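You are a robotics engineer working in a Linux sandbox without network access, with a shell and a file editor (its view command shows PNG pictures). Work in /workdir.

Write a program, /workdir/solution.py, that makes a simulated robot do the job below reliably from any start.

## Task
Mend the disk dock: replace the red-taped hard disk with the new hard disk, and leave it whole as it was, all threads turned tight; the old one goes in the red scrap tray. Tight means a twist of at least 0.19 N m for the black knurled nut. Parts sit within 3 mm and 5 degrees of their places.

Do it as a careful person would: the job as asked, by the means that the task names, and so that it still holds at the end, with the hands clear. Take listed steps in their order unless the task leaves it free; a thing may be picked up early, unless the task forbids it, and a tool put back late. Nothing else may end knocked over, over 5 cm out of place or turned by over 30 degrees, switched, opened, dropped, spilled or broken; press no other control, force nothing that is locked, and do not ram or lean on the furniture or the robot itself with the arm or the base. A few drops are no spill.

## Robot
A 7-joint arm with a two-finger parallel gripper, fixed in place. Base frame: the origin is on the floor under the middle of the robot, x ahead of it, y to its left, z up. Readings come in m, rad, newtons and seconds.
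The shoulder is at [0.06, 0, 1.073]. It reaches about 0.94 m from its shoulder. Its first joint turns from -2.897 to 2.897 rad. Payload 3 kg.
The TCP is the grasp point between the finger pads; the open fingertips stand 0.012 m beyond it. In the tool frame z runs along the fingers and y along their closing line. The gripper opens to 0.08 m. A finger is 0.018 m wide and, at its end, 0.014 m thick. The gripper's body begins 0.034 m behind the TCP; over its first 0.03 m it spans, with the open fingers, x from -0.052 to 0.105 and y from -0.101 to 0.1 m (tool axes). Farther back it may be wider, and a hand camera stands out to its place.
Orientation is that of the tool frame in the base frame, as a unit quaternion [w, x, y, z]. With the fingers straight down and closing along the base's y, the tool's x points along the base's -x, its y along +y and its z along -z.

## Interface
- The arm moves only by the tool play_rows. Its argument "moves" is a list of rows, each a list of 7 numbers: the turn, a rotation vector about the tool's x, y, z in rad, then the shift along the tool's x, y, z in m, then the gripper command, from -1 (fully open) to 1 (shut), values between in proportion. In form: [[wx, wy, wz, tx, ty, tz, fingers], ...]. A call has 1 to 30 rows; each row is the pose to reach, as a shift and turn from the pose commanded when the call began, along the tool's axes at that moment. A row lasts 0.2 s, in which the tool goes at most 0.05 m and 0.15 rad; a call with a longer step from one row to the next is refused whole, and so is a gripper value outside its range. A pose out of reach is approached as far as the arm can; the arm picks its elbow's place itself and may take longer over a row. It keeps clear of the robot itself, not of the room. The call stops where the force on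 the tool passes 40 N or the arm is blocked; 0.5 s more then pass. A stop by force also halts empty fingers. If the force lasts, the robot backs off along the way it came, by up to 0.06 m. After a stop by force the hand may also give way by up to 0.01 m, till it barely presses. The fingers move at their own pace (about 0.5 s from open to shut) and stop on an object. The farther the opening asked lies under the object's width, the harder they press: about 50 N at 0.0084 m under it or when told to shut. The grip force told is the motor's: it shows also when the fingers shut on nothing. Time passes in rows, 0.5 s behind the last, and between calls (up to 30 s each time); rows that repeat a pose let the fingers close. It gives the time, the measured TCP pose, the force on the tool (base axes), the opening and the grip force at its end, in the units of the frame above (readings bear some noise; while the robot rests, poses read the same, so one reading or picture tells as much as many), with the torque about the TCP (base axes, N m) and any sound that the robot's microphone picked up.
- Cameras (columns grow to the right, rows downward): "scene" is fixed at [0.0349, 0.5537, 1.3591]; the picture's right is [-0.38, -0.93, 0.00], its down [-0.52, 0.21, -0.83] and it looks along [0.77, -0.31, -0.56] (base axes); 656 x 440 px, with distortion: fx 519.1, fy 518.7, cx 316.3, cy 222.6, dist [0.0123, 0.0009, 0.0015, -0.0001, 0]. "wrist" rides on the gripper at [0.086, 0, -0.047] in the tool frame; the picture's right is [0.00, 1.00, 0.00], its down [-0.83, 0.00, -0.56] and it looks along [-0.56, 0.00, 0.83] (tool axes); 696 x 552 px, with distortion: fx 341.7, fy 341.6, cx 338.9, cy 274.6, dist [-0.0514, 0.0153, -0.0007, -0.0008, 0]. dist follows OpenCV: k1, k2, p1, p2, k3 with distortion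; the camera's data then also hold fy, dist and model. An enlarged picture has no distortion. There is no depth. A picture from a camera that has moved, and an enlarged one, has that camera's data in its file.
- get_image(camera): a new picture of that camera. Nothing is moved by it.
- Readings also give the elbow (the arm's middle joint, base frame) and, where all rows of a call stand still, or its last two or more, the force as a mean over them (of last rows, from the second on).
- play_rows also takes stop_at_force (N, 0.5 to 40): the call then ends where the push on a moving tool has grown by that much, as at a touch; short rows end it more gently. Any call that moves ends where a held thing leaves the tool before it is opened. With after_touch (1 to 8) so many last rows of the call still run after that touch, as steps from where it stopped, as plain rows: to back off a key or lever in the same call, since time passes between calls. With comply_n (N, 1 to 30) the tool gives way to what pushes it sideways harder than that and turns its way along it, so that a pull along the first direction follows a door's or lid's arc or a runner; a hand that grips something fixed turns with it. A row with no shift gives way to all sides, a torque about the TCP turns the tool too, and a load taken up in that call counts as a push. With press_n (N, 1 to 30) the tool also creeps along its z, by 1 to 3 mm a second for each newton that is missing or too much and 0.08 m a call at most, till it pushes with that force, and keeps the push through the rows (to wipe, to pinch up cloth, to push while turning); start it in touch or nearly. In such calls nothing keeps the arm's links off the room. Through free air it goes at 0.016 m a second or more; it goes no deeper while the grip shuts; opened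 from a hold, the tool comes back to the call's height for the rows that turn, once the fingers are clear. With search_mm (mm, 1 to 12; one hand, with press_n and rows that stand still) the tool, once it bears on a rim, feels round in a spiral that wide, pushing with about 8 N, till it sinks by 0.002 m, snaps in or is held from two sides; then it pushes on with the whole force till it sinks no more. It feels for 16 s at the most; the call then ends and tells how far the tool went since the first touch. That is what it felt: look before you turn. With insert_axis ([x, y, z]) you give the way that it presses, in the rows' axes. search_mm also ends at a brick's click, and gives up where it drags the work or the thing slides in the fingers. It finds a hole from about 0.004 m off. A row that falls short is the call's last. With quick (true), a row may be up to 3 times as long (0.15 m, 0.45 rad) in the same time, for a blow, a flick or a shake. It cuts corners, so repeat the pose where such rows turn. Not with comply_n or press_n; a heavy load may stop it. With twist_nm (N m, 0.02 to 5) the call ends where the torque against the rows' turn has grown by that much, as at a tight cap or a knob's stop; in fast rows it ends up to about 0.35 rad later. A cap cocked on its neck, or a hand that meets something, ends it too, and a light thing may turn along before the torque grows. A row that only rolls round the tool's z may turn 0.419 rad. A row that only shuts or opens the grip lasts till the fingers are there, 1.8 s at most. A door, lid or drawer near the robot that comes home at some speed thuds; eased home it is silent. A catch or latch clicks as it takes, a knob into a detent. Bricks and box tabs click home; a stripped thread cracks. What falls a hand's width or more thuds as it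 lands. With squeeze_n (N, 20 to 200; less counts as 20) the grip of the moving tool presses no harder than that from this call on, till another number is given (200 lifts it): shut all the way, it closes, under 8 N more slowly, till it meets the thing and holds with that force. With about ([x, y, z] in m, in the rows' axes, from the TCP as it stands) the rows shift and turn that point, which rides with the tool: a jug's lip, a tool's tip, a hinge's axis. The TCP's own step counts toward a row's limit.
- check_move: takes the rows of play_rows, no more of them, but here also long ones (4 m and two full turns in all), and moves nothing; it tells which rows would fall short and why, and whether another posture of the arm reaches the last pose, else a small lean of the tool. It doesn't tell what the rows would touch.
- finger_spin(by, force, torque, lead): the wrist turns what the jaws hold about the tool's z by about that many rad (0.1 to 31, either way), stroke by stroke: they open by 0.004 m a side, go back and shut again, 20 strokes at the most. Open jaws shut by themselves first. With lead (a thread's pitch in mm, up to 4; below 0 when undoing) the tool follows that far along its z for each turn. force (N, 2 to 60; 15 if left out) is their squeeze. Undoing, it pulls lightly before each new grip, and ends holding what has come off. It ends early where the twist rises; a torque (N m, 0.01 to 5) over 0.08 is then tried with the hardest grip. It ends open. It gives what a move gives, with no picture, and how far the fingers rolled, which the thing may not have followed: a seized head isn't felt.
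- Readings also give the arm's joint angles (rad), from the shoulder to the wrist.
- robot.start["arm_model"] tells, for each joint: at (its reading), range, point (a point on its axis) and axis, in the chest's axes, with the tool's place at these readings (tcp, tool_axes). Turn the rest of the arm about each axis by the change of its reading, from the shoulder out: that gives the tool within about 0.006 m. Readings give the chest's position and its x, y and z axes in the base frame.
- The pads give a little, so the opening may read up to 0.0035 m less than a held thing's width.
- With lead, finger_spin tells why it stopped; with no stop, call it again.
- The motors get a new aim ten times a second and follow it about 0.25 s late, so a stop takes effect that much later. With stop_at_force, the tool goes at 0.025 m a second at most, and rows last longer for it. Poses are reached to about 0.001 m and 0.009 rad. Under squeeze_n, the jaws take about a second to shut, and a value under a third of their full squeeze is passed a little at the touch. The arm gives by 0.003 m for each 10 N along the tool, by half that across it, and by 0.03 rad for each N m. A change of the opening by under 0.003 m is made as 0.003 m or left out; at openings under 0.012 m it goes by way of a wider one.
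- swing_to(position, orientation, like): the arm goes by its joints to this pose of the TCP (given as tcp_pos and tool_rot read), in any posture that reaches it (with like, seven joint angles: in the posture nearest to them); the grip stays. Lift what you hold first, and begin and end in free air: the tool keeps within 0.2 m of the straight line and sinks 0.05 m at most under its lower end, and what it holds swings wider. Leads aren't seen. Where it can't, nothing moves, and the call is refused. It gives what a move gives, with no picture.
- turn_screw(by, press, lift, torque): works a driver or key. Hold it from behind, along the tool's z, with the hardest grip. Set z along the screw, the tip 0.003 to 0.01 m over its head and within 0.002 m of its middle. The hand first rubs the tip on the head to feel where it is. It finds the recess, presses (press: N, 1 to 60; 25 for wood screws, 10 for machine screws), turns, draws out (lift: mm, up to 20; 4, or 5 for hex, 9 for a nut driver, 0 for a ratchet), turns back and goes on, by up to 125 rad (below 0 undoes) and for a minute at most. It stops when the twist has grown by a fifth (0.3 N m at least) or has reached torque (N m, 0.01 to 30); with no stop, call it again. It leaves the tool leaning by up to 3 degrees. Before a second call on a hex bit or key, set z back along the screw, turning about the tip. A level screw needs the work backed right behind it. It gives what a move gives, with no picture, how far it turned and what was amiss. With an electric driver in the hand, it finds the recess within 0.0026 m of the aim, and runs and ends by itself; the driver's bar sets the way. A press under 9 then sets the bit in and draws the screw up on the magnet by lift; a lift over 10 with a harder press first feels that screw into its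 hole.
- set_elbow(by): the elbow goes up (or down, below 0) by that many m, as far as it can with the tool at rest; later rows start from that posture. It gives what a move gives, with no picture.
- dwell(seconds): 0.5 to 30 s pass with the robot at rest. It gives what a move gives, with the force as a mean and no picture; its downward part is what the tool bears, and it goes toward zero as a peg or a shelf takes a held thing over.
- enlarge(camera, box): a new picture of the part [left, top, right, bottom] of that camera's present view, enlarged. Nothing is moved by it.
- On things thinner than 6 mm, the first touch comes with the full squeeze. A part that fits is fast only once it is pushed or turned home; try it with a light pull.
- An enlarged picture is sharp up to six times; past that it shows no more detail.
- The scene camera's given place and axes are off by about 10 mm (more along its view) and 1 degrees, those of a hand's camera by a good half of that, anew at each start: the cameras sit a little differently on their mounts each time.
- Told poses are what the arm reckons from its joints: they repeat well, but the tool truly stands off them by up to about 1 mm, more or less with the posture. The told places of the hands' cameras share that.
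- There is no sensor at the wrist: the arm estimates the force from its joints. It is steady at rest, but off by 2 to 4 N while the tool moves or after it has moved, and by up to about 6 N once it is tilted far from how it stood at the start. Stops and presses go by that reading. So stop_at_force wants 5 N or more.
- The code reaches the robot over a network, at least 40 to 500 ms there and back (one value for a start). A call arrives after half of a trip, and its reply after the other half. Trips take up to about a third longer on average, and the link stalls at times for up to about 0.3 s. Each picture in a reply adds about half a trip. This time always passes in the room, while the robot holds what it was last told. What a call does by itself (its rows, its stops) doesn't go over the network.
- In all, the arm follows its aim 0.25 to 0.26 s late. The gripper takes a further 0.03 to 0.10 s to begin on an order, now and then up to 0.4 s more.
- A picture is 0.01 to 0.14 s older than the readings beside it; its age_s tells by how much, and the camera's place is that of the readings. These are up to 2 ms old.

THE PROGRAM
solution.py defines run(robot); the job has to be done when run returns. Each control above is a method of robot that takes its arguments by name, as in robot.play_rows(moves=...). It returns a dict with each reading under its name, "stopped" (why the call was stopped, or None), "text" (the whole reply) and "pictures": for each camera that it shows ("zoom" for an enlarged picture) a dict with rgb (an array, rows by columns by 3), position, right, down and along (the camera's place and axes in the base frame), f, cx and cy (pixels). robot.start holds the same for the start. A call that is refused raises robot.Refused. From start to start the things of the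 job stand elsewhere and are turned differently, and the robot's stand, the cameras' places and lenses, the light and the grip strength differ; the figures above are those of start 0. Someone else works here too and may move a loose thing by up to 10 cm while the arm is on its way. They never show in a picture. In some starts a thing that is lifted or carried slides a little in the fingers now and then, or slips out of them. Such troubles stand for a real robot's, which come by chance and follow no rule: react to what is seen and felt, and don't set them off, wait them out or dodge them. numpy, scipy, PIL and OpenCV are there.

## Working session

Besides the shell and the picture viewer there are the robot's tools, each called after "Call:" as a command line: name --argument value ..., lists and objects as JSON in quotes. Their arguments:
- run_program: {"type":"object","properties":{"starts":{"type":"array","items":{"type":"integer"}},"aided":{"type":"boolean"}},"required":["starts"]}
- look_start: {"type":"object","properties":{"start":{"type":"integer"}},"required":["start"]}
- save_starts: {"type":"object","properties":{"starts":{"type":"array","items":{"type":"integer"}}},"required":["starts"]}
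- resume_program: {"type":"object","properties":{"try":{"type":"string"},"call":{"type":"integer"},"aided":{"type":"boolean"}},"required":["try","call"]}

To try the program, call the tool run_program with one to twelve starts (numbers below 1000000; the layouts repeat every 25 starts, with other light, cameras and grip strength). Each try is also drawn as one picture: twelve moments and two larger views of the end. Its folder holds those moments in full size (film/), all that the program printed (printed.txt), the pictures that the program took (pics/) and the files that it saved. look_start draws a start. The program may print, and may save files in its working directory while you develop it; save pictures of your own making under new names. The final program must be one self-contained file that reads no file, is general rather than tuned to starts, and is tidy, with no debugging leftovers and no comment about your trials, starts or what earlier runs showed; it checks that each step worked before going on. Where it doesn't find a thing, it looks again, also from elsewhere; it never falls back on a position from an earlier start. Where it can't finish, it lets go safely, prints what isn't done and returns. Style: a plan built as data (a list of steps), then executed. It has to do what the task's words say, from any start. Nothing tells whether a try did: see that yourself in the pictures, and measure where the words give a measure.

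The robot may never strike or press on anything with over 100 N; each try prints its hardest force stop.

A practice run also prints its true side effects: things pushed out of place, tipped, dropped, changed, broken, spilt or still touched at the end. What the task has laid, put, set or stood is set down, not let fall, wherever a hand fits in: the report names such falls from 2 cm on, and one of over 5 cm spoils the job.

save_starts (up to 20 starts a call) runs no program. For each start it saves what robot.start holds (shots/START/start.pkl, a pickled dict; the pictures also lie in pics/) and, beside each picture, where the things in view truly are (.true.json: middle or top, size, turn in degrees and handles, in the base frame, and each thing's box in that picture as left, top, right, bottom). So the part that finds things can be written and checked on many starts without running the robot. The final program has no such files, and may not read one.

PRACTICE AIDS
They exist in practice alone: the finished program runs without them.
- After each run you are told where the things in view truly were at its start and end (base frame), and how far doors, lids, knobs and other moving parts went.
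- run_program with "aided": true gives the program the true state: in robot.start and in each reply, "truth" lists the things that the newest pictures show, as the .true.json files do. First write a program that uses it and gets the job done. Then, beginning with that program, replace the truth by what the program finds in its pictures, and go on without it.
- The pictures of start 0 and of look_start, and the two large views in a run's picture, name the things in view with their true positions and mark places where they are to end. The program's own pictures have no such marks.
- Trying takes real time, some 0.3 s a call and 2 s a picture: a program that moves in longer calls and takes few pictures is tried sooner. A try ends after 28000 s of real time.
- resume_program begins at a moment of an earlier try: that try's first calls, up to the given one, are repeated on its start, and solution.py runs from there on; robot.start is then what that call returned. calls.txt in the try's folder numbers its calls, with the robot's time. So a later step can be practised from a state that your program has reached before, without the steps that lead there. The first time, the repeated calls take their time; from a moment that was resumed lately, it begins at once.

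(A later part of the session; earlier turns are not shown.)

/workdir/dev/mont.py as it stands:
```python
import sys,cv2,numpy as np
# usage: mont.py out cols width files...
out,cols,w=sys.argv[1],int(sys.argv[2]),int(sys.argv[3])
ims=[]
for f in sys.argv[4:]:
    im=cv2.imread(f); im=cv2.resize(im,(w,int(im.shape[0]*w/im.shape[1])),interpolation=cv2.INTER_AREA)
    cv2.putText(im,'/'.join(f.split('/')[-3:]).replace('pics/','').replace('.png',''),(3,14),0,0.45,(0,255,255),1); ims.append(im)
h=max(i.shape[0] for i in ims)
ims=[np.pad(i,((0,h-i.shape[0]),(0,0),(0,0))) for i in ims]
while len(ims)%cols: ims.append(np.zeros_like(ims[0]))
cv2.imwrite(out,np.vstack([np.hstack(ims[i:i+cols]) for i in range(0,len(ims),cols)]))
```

Call:
run_program --starts '[7,8,10,11,12,13,16,17,18,19,20,21]' --aided true

```text
start 7: the program ran to its end; ended at 600 s after 207 calls; force stops 0; side effects: none; picture: runs/014_start7/film.png
truly, at the start (base frame, m): disk dock middle [0.19, 0.77, 0.807], turned -20.0 degrees; blue hold-down bar middle [0.19, 0.77, 0.861], turned -20.0 degrees; hard disk middle [0.128, 0.793, 0.804], turned -20.0 degrees; hard disk middle [0.368, 0.821, 0.796], turned 6.0 degrees; hard disk middle [0.216, 0.76, 0.804], turned -20.0 degrees; hard disk middle [0.252, 0.747, 0.804], turned -20.0 degrees; black knurled nut middle [0.19, 0.77, 0.876], turned -20.0 degrees; red-taped hard disk middle [0.164, 0.78, 0.804], turned -20.0 degrees; red scrap tray top [-0.013, 0.726, 0.744], turned 0.0 degrees
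truly, at the end (base frame, m): disk dock middle [0.19, 0.77, 0.807], turned -20.0 degrees; blue hold-down bar middle [0.19, 0.77, 0.861], turned -20.0 degrees; hard disk middle [0.128, 0.792, 0.804], turned -20.0 degrees; hard disk middle [0.164, 0.779, 0.804], turned -20.0 degrees; hard disk middle [0.216, 0.76, 0.804], turned -20.0 degrees; hard disk middle [0.252, 0.747, 0.804], turned -20.0 degrees; black knurled nut middle [0.19, 0.77, 0.876], turned 143.0 degrees; red-taped hard disk middle [-0.014, 0.729, 0.751], turned 99.0 degrees; red scrap tray top [-0.013, 0.726, 0.744], turned 0.0 degrees; red scrap tray middle [-0.013, 0.726, 0.755], turned 0.0 degrees; disk holder middle [0.368, 0.821, 0.756], turned 6.0 degrees; leaflet middle [0.166, 1.065, 0.873], turned -15.0 degrees

start 8: the program ran to its end; ended at 12 s after 11 calls; force stops 0; side effects: none; picture: runs/014_start8/film.png
truly, at the start (base frame, m): disk dock middle [0.209, 0.671, 0.807], turned 34.0 degrees; blue hold-down bar middle [0.209, 0.671, 0.861], turned 34.0 degrees; hard disk middle [0.154, 0.635, 0.804], turned 34.0 degrees; hard disk middle [0.439, 0.699, 0.796], turned -36.0 degrees; hard disk middle [0.232, 0.687, 0.804], turned 34.0 degrees; hard disk middle [0.263, 0.708, 0.804], turned 34.0 degrees; black knurled nut middle [0.209, 0.671, 0.876], turned 34.0 degrees; red-taped hard disk middle [0.185, 0.656, 0.804], turned 34.0 degrees; red scrap tray top [-0.013, 0.676, 0.744], turned 0.0 degrees
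truly, at the end (base frame, m): disk dock middle [0.209, 0.671, 0.807], turned 34.0 degrees; blue hold-down bar middle [0.209, 0.671, 0.861], turned 34.0 degrees; hard disk middle [0.154, 0.635, 0.804], turned 34.0 degrees; hard disk middle [0.439, 0.699, 0.796], turned -36.0 degrees; hard disk middle [0.232, 0.687, 0.804], turned 34.0 degrees; hard disk middle [0.263, 0.708, 0.804], turned 34.0 degrees; black knurled nut middle [0.209, 0.671, 0.876], turned 34.0 degrees; red-taped hard disk middle [0.185, 0.656, 0.804], turned 34.0 degrees; red scrap tray top [-0.013, 0.676, 0.744], turned 0.0 degrees; red scrap tray middle [-0.013, 0.676, 0.755], turned 0.0 degrees
CRASH Trouble('the arm does not reach where it should')

start 10: the program ran to its end; ended at 264 s after 70 calls; force stops 0; side effects: disks dock is still touched; picture: runs/014_start10/film.png
truly, at the start (base frame, m): disk dock middle [0.281, 0.642, 0.807], turned -24.0 degrees; blue hold-down bar middle [0.281, 0.642, 0.861], turned -24.0 degrees; hard disk middle [0.22, 0.669, 0.804], turned -24.0 degrees; hard disk middle [0.387, 0.435, 0.796], turned -15.0 degrees; hard disk middle [0.306, 0.63, 0.804], turned -24.0 degrees; hard disk middle [0.341, 0.615, 0.804], turned -24.0 degrees; black knurled nut middle [0.281, 0.642, 0.876], turned -24.0 degrees; red-taped hard disk middle [0.255, 0.653, 0.804], turned -24.0 degrees; red scrap tray top [0.151, 0.805, 0.744], turned -45.0 degrees; disk holder middle [0.387, 0.435, 0.756], turned -15.0 degrees; red scrap tray middle [0.151, 0.805, 0.755], turned -45.0 degrees
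truly, at the end (base frame, m): disk dock middle [0.281, 0.642, 0.807], turned -24.0 degrees; blue hold-down bar middle [0.281, 0.642, 0.861], turned -24.0 degrees; hard disk middle [0.22, 0.669, 0.804], turned -24.0 degrees; hard disk middle [0.387, 0.435, 0.796], turned -15.0 degrees; hard disk middle [0.306, 0.631, 0.804], turned -24.0 degrees; hard disk middle [0.341, 0.615, 0.804], turned -24.0 degrees; red-taped hard disk middle [0.255, 0.653, 0.804], turned -24.0 degrees; red scrap tray top [0.151, 0.805, 0.744], turned -45.0 degrees; red scrap tray middle [0.151, 0.805, 0.755], turned -45.0 degrees; disk holder middle [0.387, 0.435, 0.756], turned -15.0 degrees; leaflet middle [0.432, 0.884, 0.873], turned -43.0 degrees
CRASH Trouble('it slipped out of the fingers')

start 11: the program ran to its end; ended at 224 s after 43 calls; force stops 0; side effects: none; picture: runs/014_start11/film.png
truly, at the start (base frame, m): disk dock middle [0.423, 0.637, 0.807], turned 78.0 degrees; blue hold-down bar middle [0.423, 0.637, 0.861], turned 78.0 degrees; hard disk middle [0.41, 0.573, 0.804], turned 78.0 degrees; hard disk middle [0.592, 0.599, 0.796], turned -10.0 degrees; hard disk middle [0.429, 0.665, 0.804], turned 78.0 degrees; hard disk middle [0.437, 0.702, 0.804], turned 78.0 degrees; black knurled nut middle [0.423, 0.637, 0.876], turned 78.0 degrees; red-taped hard disk middle [0.418, 0.61, 0.804], turned 78.0 degrees; red scrap tray top [0.187, 0.626, 0.744], turned 0.0 degrees
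truly, at the end (base frame, m): disk dock middle [0.423, 0.637, 0.807], turned 78.0 degrees; blue hold-down bar middle [0.423, 0.637, 0.861], turned 78.0 degrees; hard disk middle [0.41, 0.573, 0.804], turned 78.0 degrees; hard disk middle [0.592, 0.599, 0.796], turned -10.0 degrees; hard disk middle [0.429, 0.665, 0.804], turned 78.0 degrees; hard disk middle [0.437, 0.702, 0.804], turned 78.0 degrees; black knurled nut middle [0.265, 0.701, 0.749], turned 127.0 degrees; red-taped hard disk middle [0.418, 0.61, 0.804], turned 78.0 degrees; red scrap tray top [0.187, 0.626, 0.744], turned 0.0 degrees; red scrap tray middle [0.187, 0.626, 0.755], turned 0.0 degrees; leaflet middle [0.5, 0.92, 0.873], turned 4.0 degrees; orange keycap middle [-0.03, 0.621, 0.746], turned 0.0 degrees; disk holder middle [0.592, 0.599, 0.756], turned -10.0 degrees; black volume knob middle [-0.05, 0.716, 0.748], turned 0.0 degrees; white keycap middle [-0.03, 0.566, 0.746], turned 0.0 degrees; green keycap middle [-0.08, 0.621, 0.746], turned 0.0 degrees
CRASH Trouble('it slipped out of the fingers')

start 12: the program ran to its end; ended at 12 s after 11 calls; force stops 0; side effects: none; picture: runs/014_start12/film.png
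truly, at the start (base frame, m): disk dock middle [0.197, 0.747, 0.807], turned 32.0 degrees; blue hold-down bar middle [0.197, 0.747, 0.861], turned 32.0 degrees; hard disk middle [0.142, 0.711, 0.804], turned 32.0 degrees; hard disk middle [0.432, 0.795, 0.796], turned -31.0 degrees; hard disk middle [0.221, 0.762, 0.804], turned 32.0 degrees; hard disk middle [0.253, 0.782, 0.804], turned 32.0 degrees; black knurled nut middle [0.197, 0.747, 0.876], turned 32.0 degrees; red-taped hard disk middle [0.174, 0.732, 0.804], turned 32.0 degrees; red scrap tray top [-0.013, 0.726, 0.744], turned 0.0 degrees
truly, at the end (base frame, m): disk dock middle [0.197, 0.747, 0.807], turned 32.0 degrees; blue hold-down bar middle [0.197, 0.747, 0.861], turned 32.0 degrees; hard disk middle [0.142, 0.711, 0.804], turned 32.0 degrees; hard disk middle [0.432, 0.795, 0.796], turned -31.0 degrees; hard disk middle [0.221, 0.762, 0.804], turned 32.0 degrees; hard disk middle [0.253, 0.782, 0.804], turned 32.0 degrees; black knurled nut middle [0.197, 0.747, 0.876], turned 32.0 degrees; red-taped hard disk middle [0.174, 0.732, 0.804], turned 32.0 degrees; red scrap tray top [-0.013, 0.726, 0.744], turned 0.0 degrees
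CRASH Trouble('the arm does not reach where it should')

start 13: the program ran to its end; ended at 664 s after 206 calls; force stops 0; side effects: none; picture: runs/014_start13/film.png
truly, at the start (base frame, m): disk dock middle [0.331, 0.674, 0.807], turned -26.0 degrees; blue hold-down bar middle [0.331, 0.674, 0.861], turned -26.0 degrees; hard disk middle [0.271, 0.703, 0.804], turned -26.0 degrees; hard disk middle [0.532, 0.576, 0.796], turned -1.0 degrees; hard disk middle [0.356, 0.662, 0.804], turned -26.0 degrees; hard disk middle [0.39, 0.646, 0.804], turned -26.0 degrees; black knurled nut middle [0.331, 0.674, 0.876], turned -26.0 degrees; red-taped hard disk middle [0.306, 0.687, 0.804], turned -26.0 degrees; red scrap tray top [0.087, 0.676, 0.744], turned 0.0 degrees
truly, at the end (base frame, m): disk dock middle [0.331, 0.674, 0.807], turned -26.0 degrees; blue hold-down bar middle [0.331, 0.674, 0.861], turned -26.0 degrees; hard disk middle [0.271, 0.703, 0.804], turned -26.0 degrees; hard disk middle [0.306, 0.687, 0.804], turned -26.0 degrees; hard disk middle [0.356, 0.662, 0.804], turned -26.0 degrees; hard disk middle [0.39, 0.646, 0.804], turned -26.0 degrees; black knurled nut middle [0.331, 0.674, 0.876], turned 134.0 degrees; red-taped hard disk middle [0.085, 0.676, 0.751], turned -162.0 degrees; red scrap tray top [0.087, 0.676, 0.744], turned 0.0 degrees; red scrap tray middle [0.087, 0.676, 0.755], turned 0.0 degrees; disk holder middle [0.532, 0.576, 0.756], turned -1.0 degrees; leaflet middle [0.29, 0.997, 0.873], turned 2.0 degrees

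start 16: the program ran to its end; ended at 254 s after 46 calls; force stops 0; side effects: none; picture: runs/014_start16/film.png
truly, at the start (base frame, m): disk dock middle [0.556, 0.364, 0.807], turned -67.0 degrees; blue hold-down bar middle [0.556, 0.364, 0.861], turned -67.0 degrees; hard disk middle [0.53, 0.424, 0.804], turned -67.0 degrees; hard disk middle [0.592, 0.181, 0.796], turned -101.0 degrees; hard disk middle [0.567, 0.338, 0.804], turned -67.0 degrees; hard disk middle [0.582, 0.303, 0.804], turned -67.0 degrees; black knurled nut middle [0.556, 0.364, 0.876], turned -67.0 degrees; red-taped hard disk middle [0.545, 0.389, 0.804], turned -67.0 degrees; red scrap tray top [0.576, 0.563, 0.744], turned -90.0 degrees; disk holder middle [0.592, 0.181, 0.756], turned -101.0 degrees
truly, at the end (base frame, m): disk dock middle [0.556, 0.364, 0.807], turned -67.0 degrees; blue hold-down bar middle [0.556, 0.364, 0.861], turned -67.0 degrees; hard disk middle [0.53, 0.424, 0.804], turned -67.0 degrees; hard disk middle [0.592, 0.181, 0.796], turned -101.0 degrees; hard disk middle [0.567, 0.338, 0.804], turned -67.0 degrees; hard disk middle [0.582, 0.303, 0.804], turned -67.0 degrees; black knurled nut middle [0.49, 0.115, 0.749], turned -22.0 degrees; red-taped hard disk middle [0.545, 0.389, 0.804], turned -67.0 degrees; red scrap tray top [0.576, 0.563, 0.744], turned -90.0 degrees; disk holder middle [0.592, 0.181, 0.756], turned -101.0 degrees; white tray middle [0.606, -0.131, 0.758], turned -90.0 degrees
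CRASH Trouble('it slipped out of the fingers')

start 17: the program ran to its end; ended at 632 s after 205 calls; force stops 0; side effects: none; picture: runs/014_start17/film.png
truly, at the start (base frame, m): disk dock middle [0.291, 0.685, 0.807], turned -4.0 degrees; blue hold-down bar middle [0.291, 0.685, 0.861], turned -4.0 degrees; hard disk middle [0.225, 0.69, 0.804], turned -4.0 degrees; hard disk middle [0.542, 0.712, 0.796], turned -30.0 degrees; hard disk middle [0.319, 0.683, 0.804], turned -4.0 degrees; hard disk middle [0.357, 0.68, 0.804], turned -4.0 degrees; black knurled nut middle [0.291, 0.685, 0.876], turned -4.0 degrees; red-taped hard disk middle [0.263, 0.687, 0.804], turned -4.0 degrees; red scrap tray top [0.087, 0.726, 0.744], turned 0.0 degrees
truly, at the end (base frame, m): disk dock middle [0.291, 0.685, 0.807], turned -4.0 degrees; blue hold-down bar middle [0.291, 0.686, 0.861], turned -4.0 degrees; hard disk middle [0.225, 0.69, 0.804], turned -4.0 degrees; hard disk middle [0.263, 0.687, 0.804], turned -4.0 degrees; hard disk middle [0.319, 0.683, 0.804], turned -4.0 degrees; hard disk middle [0.357, 0.68, 0.804], turned -4.0 degrees; black knurled nut middle [0.291, 0.685, 0.876], turned 171.0 degrees; red-taped hard disk middle [0.086, 0.727, 0.751], turned 92.0 degrees; red scrap tray top [0.087, 0.726, 0.744], turned 0.0 degrees; red scrap tray middle [0.087, 0.726, 0.755], turned 0.0 degrees; leaflet middle [0.257, 0.929, 0.873], turned 2.0 degrees; disk holder middle [0.542, 0.712, 0.756], turned -30.0 degrees

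start 18: the program ran to its end; ended at 223 s after 42 calls; force stops 0; side effects: none; picture: runs/014_start18/film.png
truly, at the start (base frame, m): disk dock middle [0.439, 0.605, 0.807], turned -16.0 degrees; blue hold-down bar middle [0.439, 0.605, 0.861], turned -16.0 degrees; hard disk middle [0.376, 0.623, 0.804], turned -16.0 degrees; hard disk middle [0.417, 0.393, 0.796], turned -37.0 degrees; hard disk middle [0.466, 0.597, 0.804], turned -16.0 degrees; hard disk middle [0.503, 0.587, 0.804], turned -16.0 degrees; black knurled nut middle [0.439, 0.605, 0.876], turned -16.0 degrees; red-taped hard disk middle [0.412, 0.612, 0.804], turned -16.0 degrees; red scrap tray top [0.221, 0.735, 0.744], turned -45.0 degrees; red scrap tray middle [0.221, 0.735, 0.755], turned -45.0 degrees; disk holder middle [0.417, 0.393, 0.756], turned -37.0 degrees
truly, at the end (base frame, m): disk dock middle [0.439, 0.605, 0.807], turned -16.0 degrees; blue hold-down bar middle [0.439, 0.605, 0.861], turned -16.0 degrees; hard disk middle [0.376, 0.623, 0.804], turned -16.0 degrees; hard disk middle [0.417, 0.393, 0.796], turned -37.0 degrees; hard disk middle [0.466, 0.597, 0.804], turned -16.0 degrees; hard disk middle [0.503, 0.587, 0.804], turned -16.0 degrees; black knurled nut middle [0.239, 0.564, 0.749], turned 135.0 degrees; red-taped hard disk middle [0.412, 0.612, 0.804], turned -16.0 degrees; red scrap tray top [0.221, 0.735, 0.744], turned -45.0 degrees; red scrap tray middle [0.221, 0.735, 0.755], turned -45.0 degrees; disk holder middle [0.417, 0.393, 0.756], turned -37.0 degrees; white keycap middle [0.025, 0.846, 0.746], turned -45.0 degrees; orange keycap middle [0.064, 0.885, 0.746], turned -45.0 degrees; leaflet middle [0.597, 0.795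, 0.873], turned -42.0 degrees; green keycap middle [0.029, 0.92, 0.746], turned -45.0 degrees
CRASH Trouble('it slipped out of the fingers')

start 19: the program ran to its end; ended at 616 s after 217 calls; force stops 0; side effects: none; picture: runs/014_start19/film.png
truly, at the start (base frame, m): disk dock middle [0.678, 0.089, 0.807], turned -72.0 degrees; blue hold-down bar middle [0.678, 0.089, 0.861], turned -72.0 degrees; hard disk middle [0.658, 0.152, 0.804], turned -72.0 degrees; hard disk middle [0.775, -0.1, 0.796], turned -86.0 degrees; hard disk middle [0.687, 0.062, 0.804], turned -72.0 degrees; hard disk middle [0.699, 0.026, 0.804], turned -72.0 degrees; black knurled nut middle [0.678, 0.089, 0.876], turned -72.0 degrees; red-taped hard disk middle [0.67, 0.116, 0.804], turned -72.0 degrees; red scrap tray top [0.726, 0.313, 0.744], turned -90.0 degrees
truly, at the end (base frame, m): disk dock middle [0.678, 0.089, 0.807], turned -72.0 degrees; blue hold-down bar middle [0.678, 0.089, 0.861], turned -72.0 degrees; hard disk middle [0.658, 0.152, 0.804], turned -72.0 degrees; hard disk middle [0.67, 0.116, 0.804], turned -72.0 degrees; hard disk middle [0.687, 0.062, 0.804], turned -72.0 degrees; hard disk middle [0.699, 0.026, 0.804], turned -72.0 degrees; black knurled nut middle [0.678, 0.089, 0.876], turned 123.0 degrees; red-taped hard disk middle [0.729, 0.313, 0.751], turned -40.0 degrees; red scrap tray top [0.725, 0.316, 0.744], turned -92.0 degrees; red scrap tray middle [0.725, 0.316, 0.755], turned -92.0 degrees; disk holder middle [0.775, -0.1, 0.756], turned -86.0 degrees

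start 20: the program ran to its end; ended at 259 s after 68 calls; force stops 1, the hardest at 48 N; side effects: disks bar is still touched; picture: runs/014_start20/film.png
truly, at the start (base frame, m): disk dock middle [0.201, 0.676, 0.807], turned 15.0 degrees; blue hold-down bar middle [0.201, 0.676, 0.861], turned 15.0 degrees; hard disk middle [0.137, 0.659, 0.804], turned 15.0 degrees; hard disk middle [0.434, 0.715, 0.796], turned -14.0 degrees; hard disk middle [0.228, 0.683, 0.804], turned 15.0 degrees; hard disk middle [0.265, 0.693, 0.804], turned 15.0 degrees; black knurled nut middle [0.201, 0.676, 0.876], turned 15.0 degrees; red-taped hard disk middle [0.174, 0.669, 0.804], turned 15.0 degrees; red scrap tray top [-0.013, 0.726, 0.744], turned 0.0 degrees
truly, at the end (base frame, m): disk dock middle [0.201, 0.676, 0.807], turned 15.0 degrees; blue hold-down bar middle [0.171, 0.752, 0.835], turned -80.0 degrees; hard disk middle [0.137, 0.659, 0.804], turned 15.0 degrees; hard disk middle [0.434, 0.715, 0.796], turned -14.0 degrees; hard disk middle [0.228, 0.683, 0.804], turned 15.0 degrees; hard disk middle [0.265, 0.693, 0.804], turned 15.0 degrees; black knurled nut middle [-0.048, 0.604, 0.749], turned 176.0 degrees; red-taped hard disk middle [0.174, 0.669, 0.804], turned 15.0 degrees; red scrap tray top [-0.013, 0.726, 0.744], turned 0.0 degrees; red scrap tray middle [-0.013, 0.726, 0.755], turned 0.0 degrees; disk holder middle [0.434, 0.715, 0.756], turned -14.0 degrees; leaflet middle [0.16, 1.062, 0.873], turned -10.0 degrees; orange keycap middle [-0.23, 0.721, 0.746], turned 0.0 degrees; white keycap middle [-0.23, 0.666, 0.746], turned 0.0 degrees; black volume knob middle [-0.25, 0.816, 0.748], turned 0.0 degrees
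CRASH Trouble('the arm was stopped in row 4: the force on the tool passed its limit at 48 N (the readings are from after the stop); the commanded pose is now the measured one')

start 21: the program ran to its end; ended at 26 s after 18 calls; force stops 0; side effects: none; picture: runs/014_start21/film.png
truly, at the start (base frame, m): disk dock middle [0.257, 0.636, 0.807], turned 16.0 degrees; blue hold-down bar middle [0.257, 0.636, 0.861], turned 16.0 degrees; hard disk middle [0.193, 0.618, 0.804], turned 16.0 degrees; hard disk middle [0.474, 0.703, 0.796], turned 16.0 degrees; hard disk middle [0.283, 0.644, 0.804], turned 16.0 degrees; hard disk middle [0.32, 0.654, 0.804], turned 16.0 degrees; black knurled nut middle [0.257, 0.636, 0.876], turned 16.0 degrees; red-taped hard disk middle [0.23, 0.628, 0.804], turned 16.0 degrees; red scrap tray top [0.037, 0.626, 0.744], turned 0.0 degrees; white keycap middle [-0.18, 0.566, 0.746], turned 0.0 degrees; red keycap middle [-0.23, 0.566, 0.746], turned 0.0 degrees; orange keycap middle [-0.18, 0.621, 0.746], turned 0.0 degrees; green keycap middle [-0.23, 0.621, 0.746], turned 0.0 degrees; blue keycap middle [-0.28, 0.566, 0.746], turned 0.0 degrees; yellow keycap middle [-0.28, 0.621, 0.746], turned 0.0 degrees; black volume knob middle [-0.2, 0.716, 0.748], turned 0.0 degrees
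truly, at the end (base frame, m): disk dock middle [0.257, 0.636, 0.807], turned 16.0 degrees; blue hold-down bar middle [0.257, 0.636, 0.861], turned 16.0 degrees; hard disk middle [0.193, 0.618, 0.804], turned 16.0 degrees; hard disk middle [0.474, 0.703, 0.796], turned 16.0 degrees; hard disk middle [0.283, 0.644, 0.804], turned 16.0 degrees; hard disk middle [0.32, 0.654, 0.804], turned 16.0 degrees; black knurled nut middle [0.257, 0.636, 0.876], turned 16.0 degrees; red-taped hard disk middle [0.23, 0.628, 0.804], turned 16.0 degrees; disk holder middle [0.474, 0.703, 0.756], turned 16.0 degrees; red scrap tray middle [0.037, 0.626, 0.755], turned 0.0 degrees; leaflet middle [0.179, 0.911, 0.873], turned 12.0 degrees
CRASH Trouble('the views of the dock disagree')
```

```bash
cd /workdir; dev/lg 014_start8 14 200 | head -5; dev/lg 014_start10 8; for i in 11 16 18; do dev/lg 014_start$i 7 | head -4; done; dev/lg 014_start20 10 | head -7;  python3 dev/mont.py dev/m.jpg 3 600 $(ls runs/014_start20/film/* | tail -1) $(ls runs/014_start10/film/* | tail -1)  $(ls runs/014_start12/film/* | tail -1)
```

```text
2 p12} t 3.5 [-0.0645, 0.4393, 1.1289] F [-0.2, -0.7, 0.0] g 0.0801 q7 0.511   
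3 set_el {by: 0.15} t 4.4 [-0.0647, 0.4392, 1.129] F [-0.2, -0.3, -0.4] g 0.0801 q7 0.515   
4 p8} t 5.9 [-0.0242, 0.465, 1.1225] F [-0.6, -0.3, -0.5] g 0.0801 q7 0.257   
5 set_el {by: 0.15} t 6.8 [-0.0247, 0.4648, 1.1226] F [-0.7, -0.3, -0.5] g 0.0801 q7 0.258   
      TRUE red scrap tray [-0.013, 0.676, 0.755] 0.0 0
66 p1} t 257.7 [0.2808, 0.6426, 0.8938] F [1.0, 0.5, -0.5] g 0.0442 q7 -1.248   
   spot dock True [0.95] [0.2820 0.6430 0.7398] y-24.1 t0.0
68 p6, sf: 8} t 260.2 [0.2814, 0.6425, 0.8682] F [0.4, -0.3, 0.1] g 0.0442 q7 -1.236   
69 p3, squeeze_n: 200} t 261.7 [0.2812, 0.6423, 0.8676] F [1.0, 0.2, 0.4] g 0.0279 q7 -1.236   
70 p6, sf: 12} t 263.8 [0.2816, 0.6418, 0.8857] F [0.4, -1.3, 0.1] g 0.0051 q7 -1.244 STOP 6: the held thing left the tool; the commanded pose is now the measured one  
run:1392 run:1324 remove_bar:1153 lower:972 feel:746 play:706
## CRASH Trouble('it slipped out of the fingers')
cpu 6.894937429
      TRUE black knurled nut [0.424, 0.637, 0.887] 175.0 1
41 p3, squeeze_n: 200} t 219.3 [0.4236, 0.6368, 0.8936] F [-1.2, -0.6, -1.8] g 0.0241 q7 -3.293   
42 p1} t 220.2 [0.4234, 0.6365, 0.9188] F [-0.4, -0.9, 1.6] g 0.0241 q7 -3.302   
43 p20} t 223.6 [0.2819, 0.7053, 0.9205] F [0.5, -1.7, 1.1] g 0.0 q7 -1.297 STOP 15: the held thing left the tool; the commanded pose is now the measured one HEARD thud 
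43 p3, squeeze_n: 200} t 245.2 [0.5546, 0.3642, 0.8933] F [1.7, 0.6, 0.2] g 0.0241 q7 -3.403   
44 p1} t 246.4 [0.5546, 0.3637, 0.9189] F [0.9, 0.6, 1.3] g 0.0241 q7 -3.428   
45 p20} t 251.4 [0.503, 0.1637, 0.9183] F [2.4, 1.2, 0.0] g 0.0241 q7 -1.3   
46 p8} t 253.8 [0.4856, 0.0987, 0.9183] F [0.1, 0.2, 0.8] g 0.0 q7 -0.606 STOP 8: the held thing left the tool; the commanded pose is now the measured one HEARD thud 
39 p3, squeeze_n: 200} t 215.2 [0.4392, 0.6045, 0.8903] F [0.9, -0.6, 0.0] g 0.0241 q7 -3.414   
40 p1} t 216.0 [0.4394, 0.6048, 0.9192] F [0.4, 0.5, -0.8] g 0.0241 q7 -3.428   
41 p20} t 220.6 [0.2914, 0.5737, 0.9185] F [-0.5, -0.2, 0.5] g 0.0241 q7 -0.646   
42 p7} t 222.7 [0.2395, 0.5648, 0.919] F [0.3, 0.4, 1.4] g 0.0 q7 0.349 STOP 7: the held thing left the tool; the commanded pose is now the measured one HEARD thud 
   spot dock True [0.96] [0.2025 0.6756 0.7395] y15.1 t0.0
63 p5, sf: 8} t 249.7 [0.2015, 0.6759, 0.8679] F [0.8, -0.5, 1.8] g 0.0441 q7 -1.726   
64 p3, squeeze_n: 200} t 251.1 [0.2015, 0.6759, 0.8679] F [0.3, -1.1, 3.1] g 0.0277 q7 -1.726   
65 p6, sf: 12} t 252.9 [0.2015, 0.6759, 0.8942] F [-0.8, -2.0, -2.2] g 0.0277 q7 -1.738   
66 p1} t 254.3 [0.2014, 0.6757, 0.9177] F [-0.1, 0.8, -0.7] g 0.0277 q7 -1.751   
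67 p12} t 257.4 [0.1722, 0.7463, 0.9189] F [0.3, 0.2, -0.3] g 0.0277 q7 -0.183   
68 p4} t 258.8 [0.1712, 0.7519, 0.8412] F [0.5, 1.5, 0.2] g 0.0281 q7 -0.166 STOP 4: the force on the tool passed its limit at 48 N (the readings are from after the stop)
```

View /workdir/dev/m.jpg

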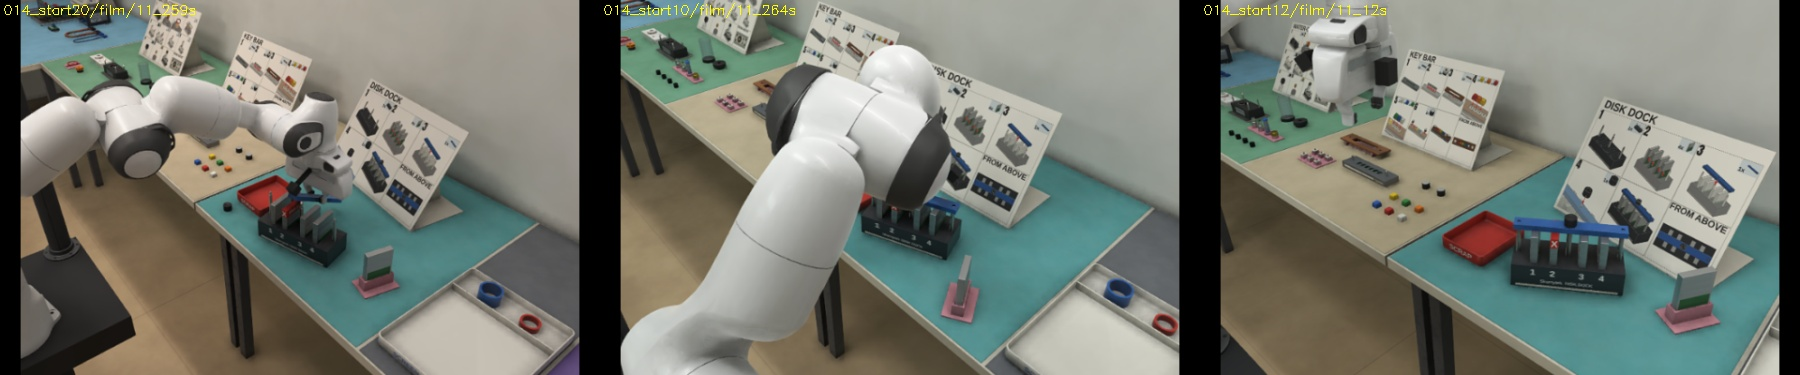

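```bash
cd /workdir && wc -l dev/*.py && cat dev/build.sh
```

```text
   46 dev/lib0.py
   11 dev/mont.py
  240 dev/p1_geometry.py
  208 dev/p2_vision.py
  144 dev/p3_find.py
  165 dev/p4_arm.py
  303 dev/p5_job.py
  266 dev/p6_steps.py
   72 dev/recorder.py
    9 dev/sub.py
   29 dev/tools.py
 1493 total
#!/bin/bash
# build.sh [final | <run folder> <call>]
cd /workdir; cat dev/p[0-9]_*.py > solution.py
if [ "$1" != final ]; then cat dev/recorder.py >> solution.py; fi
if [ -n "$2" ]; then echo "RESUME = ('/workdir/runs/$1', $2)" >> solution.py; fi
python3 -c "import solution"; rm -rf __pycache__
```

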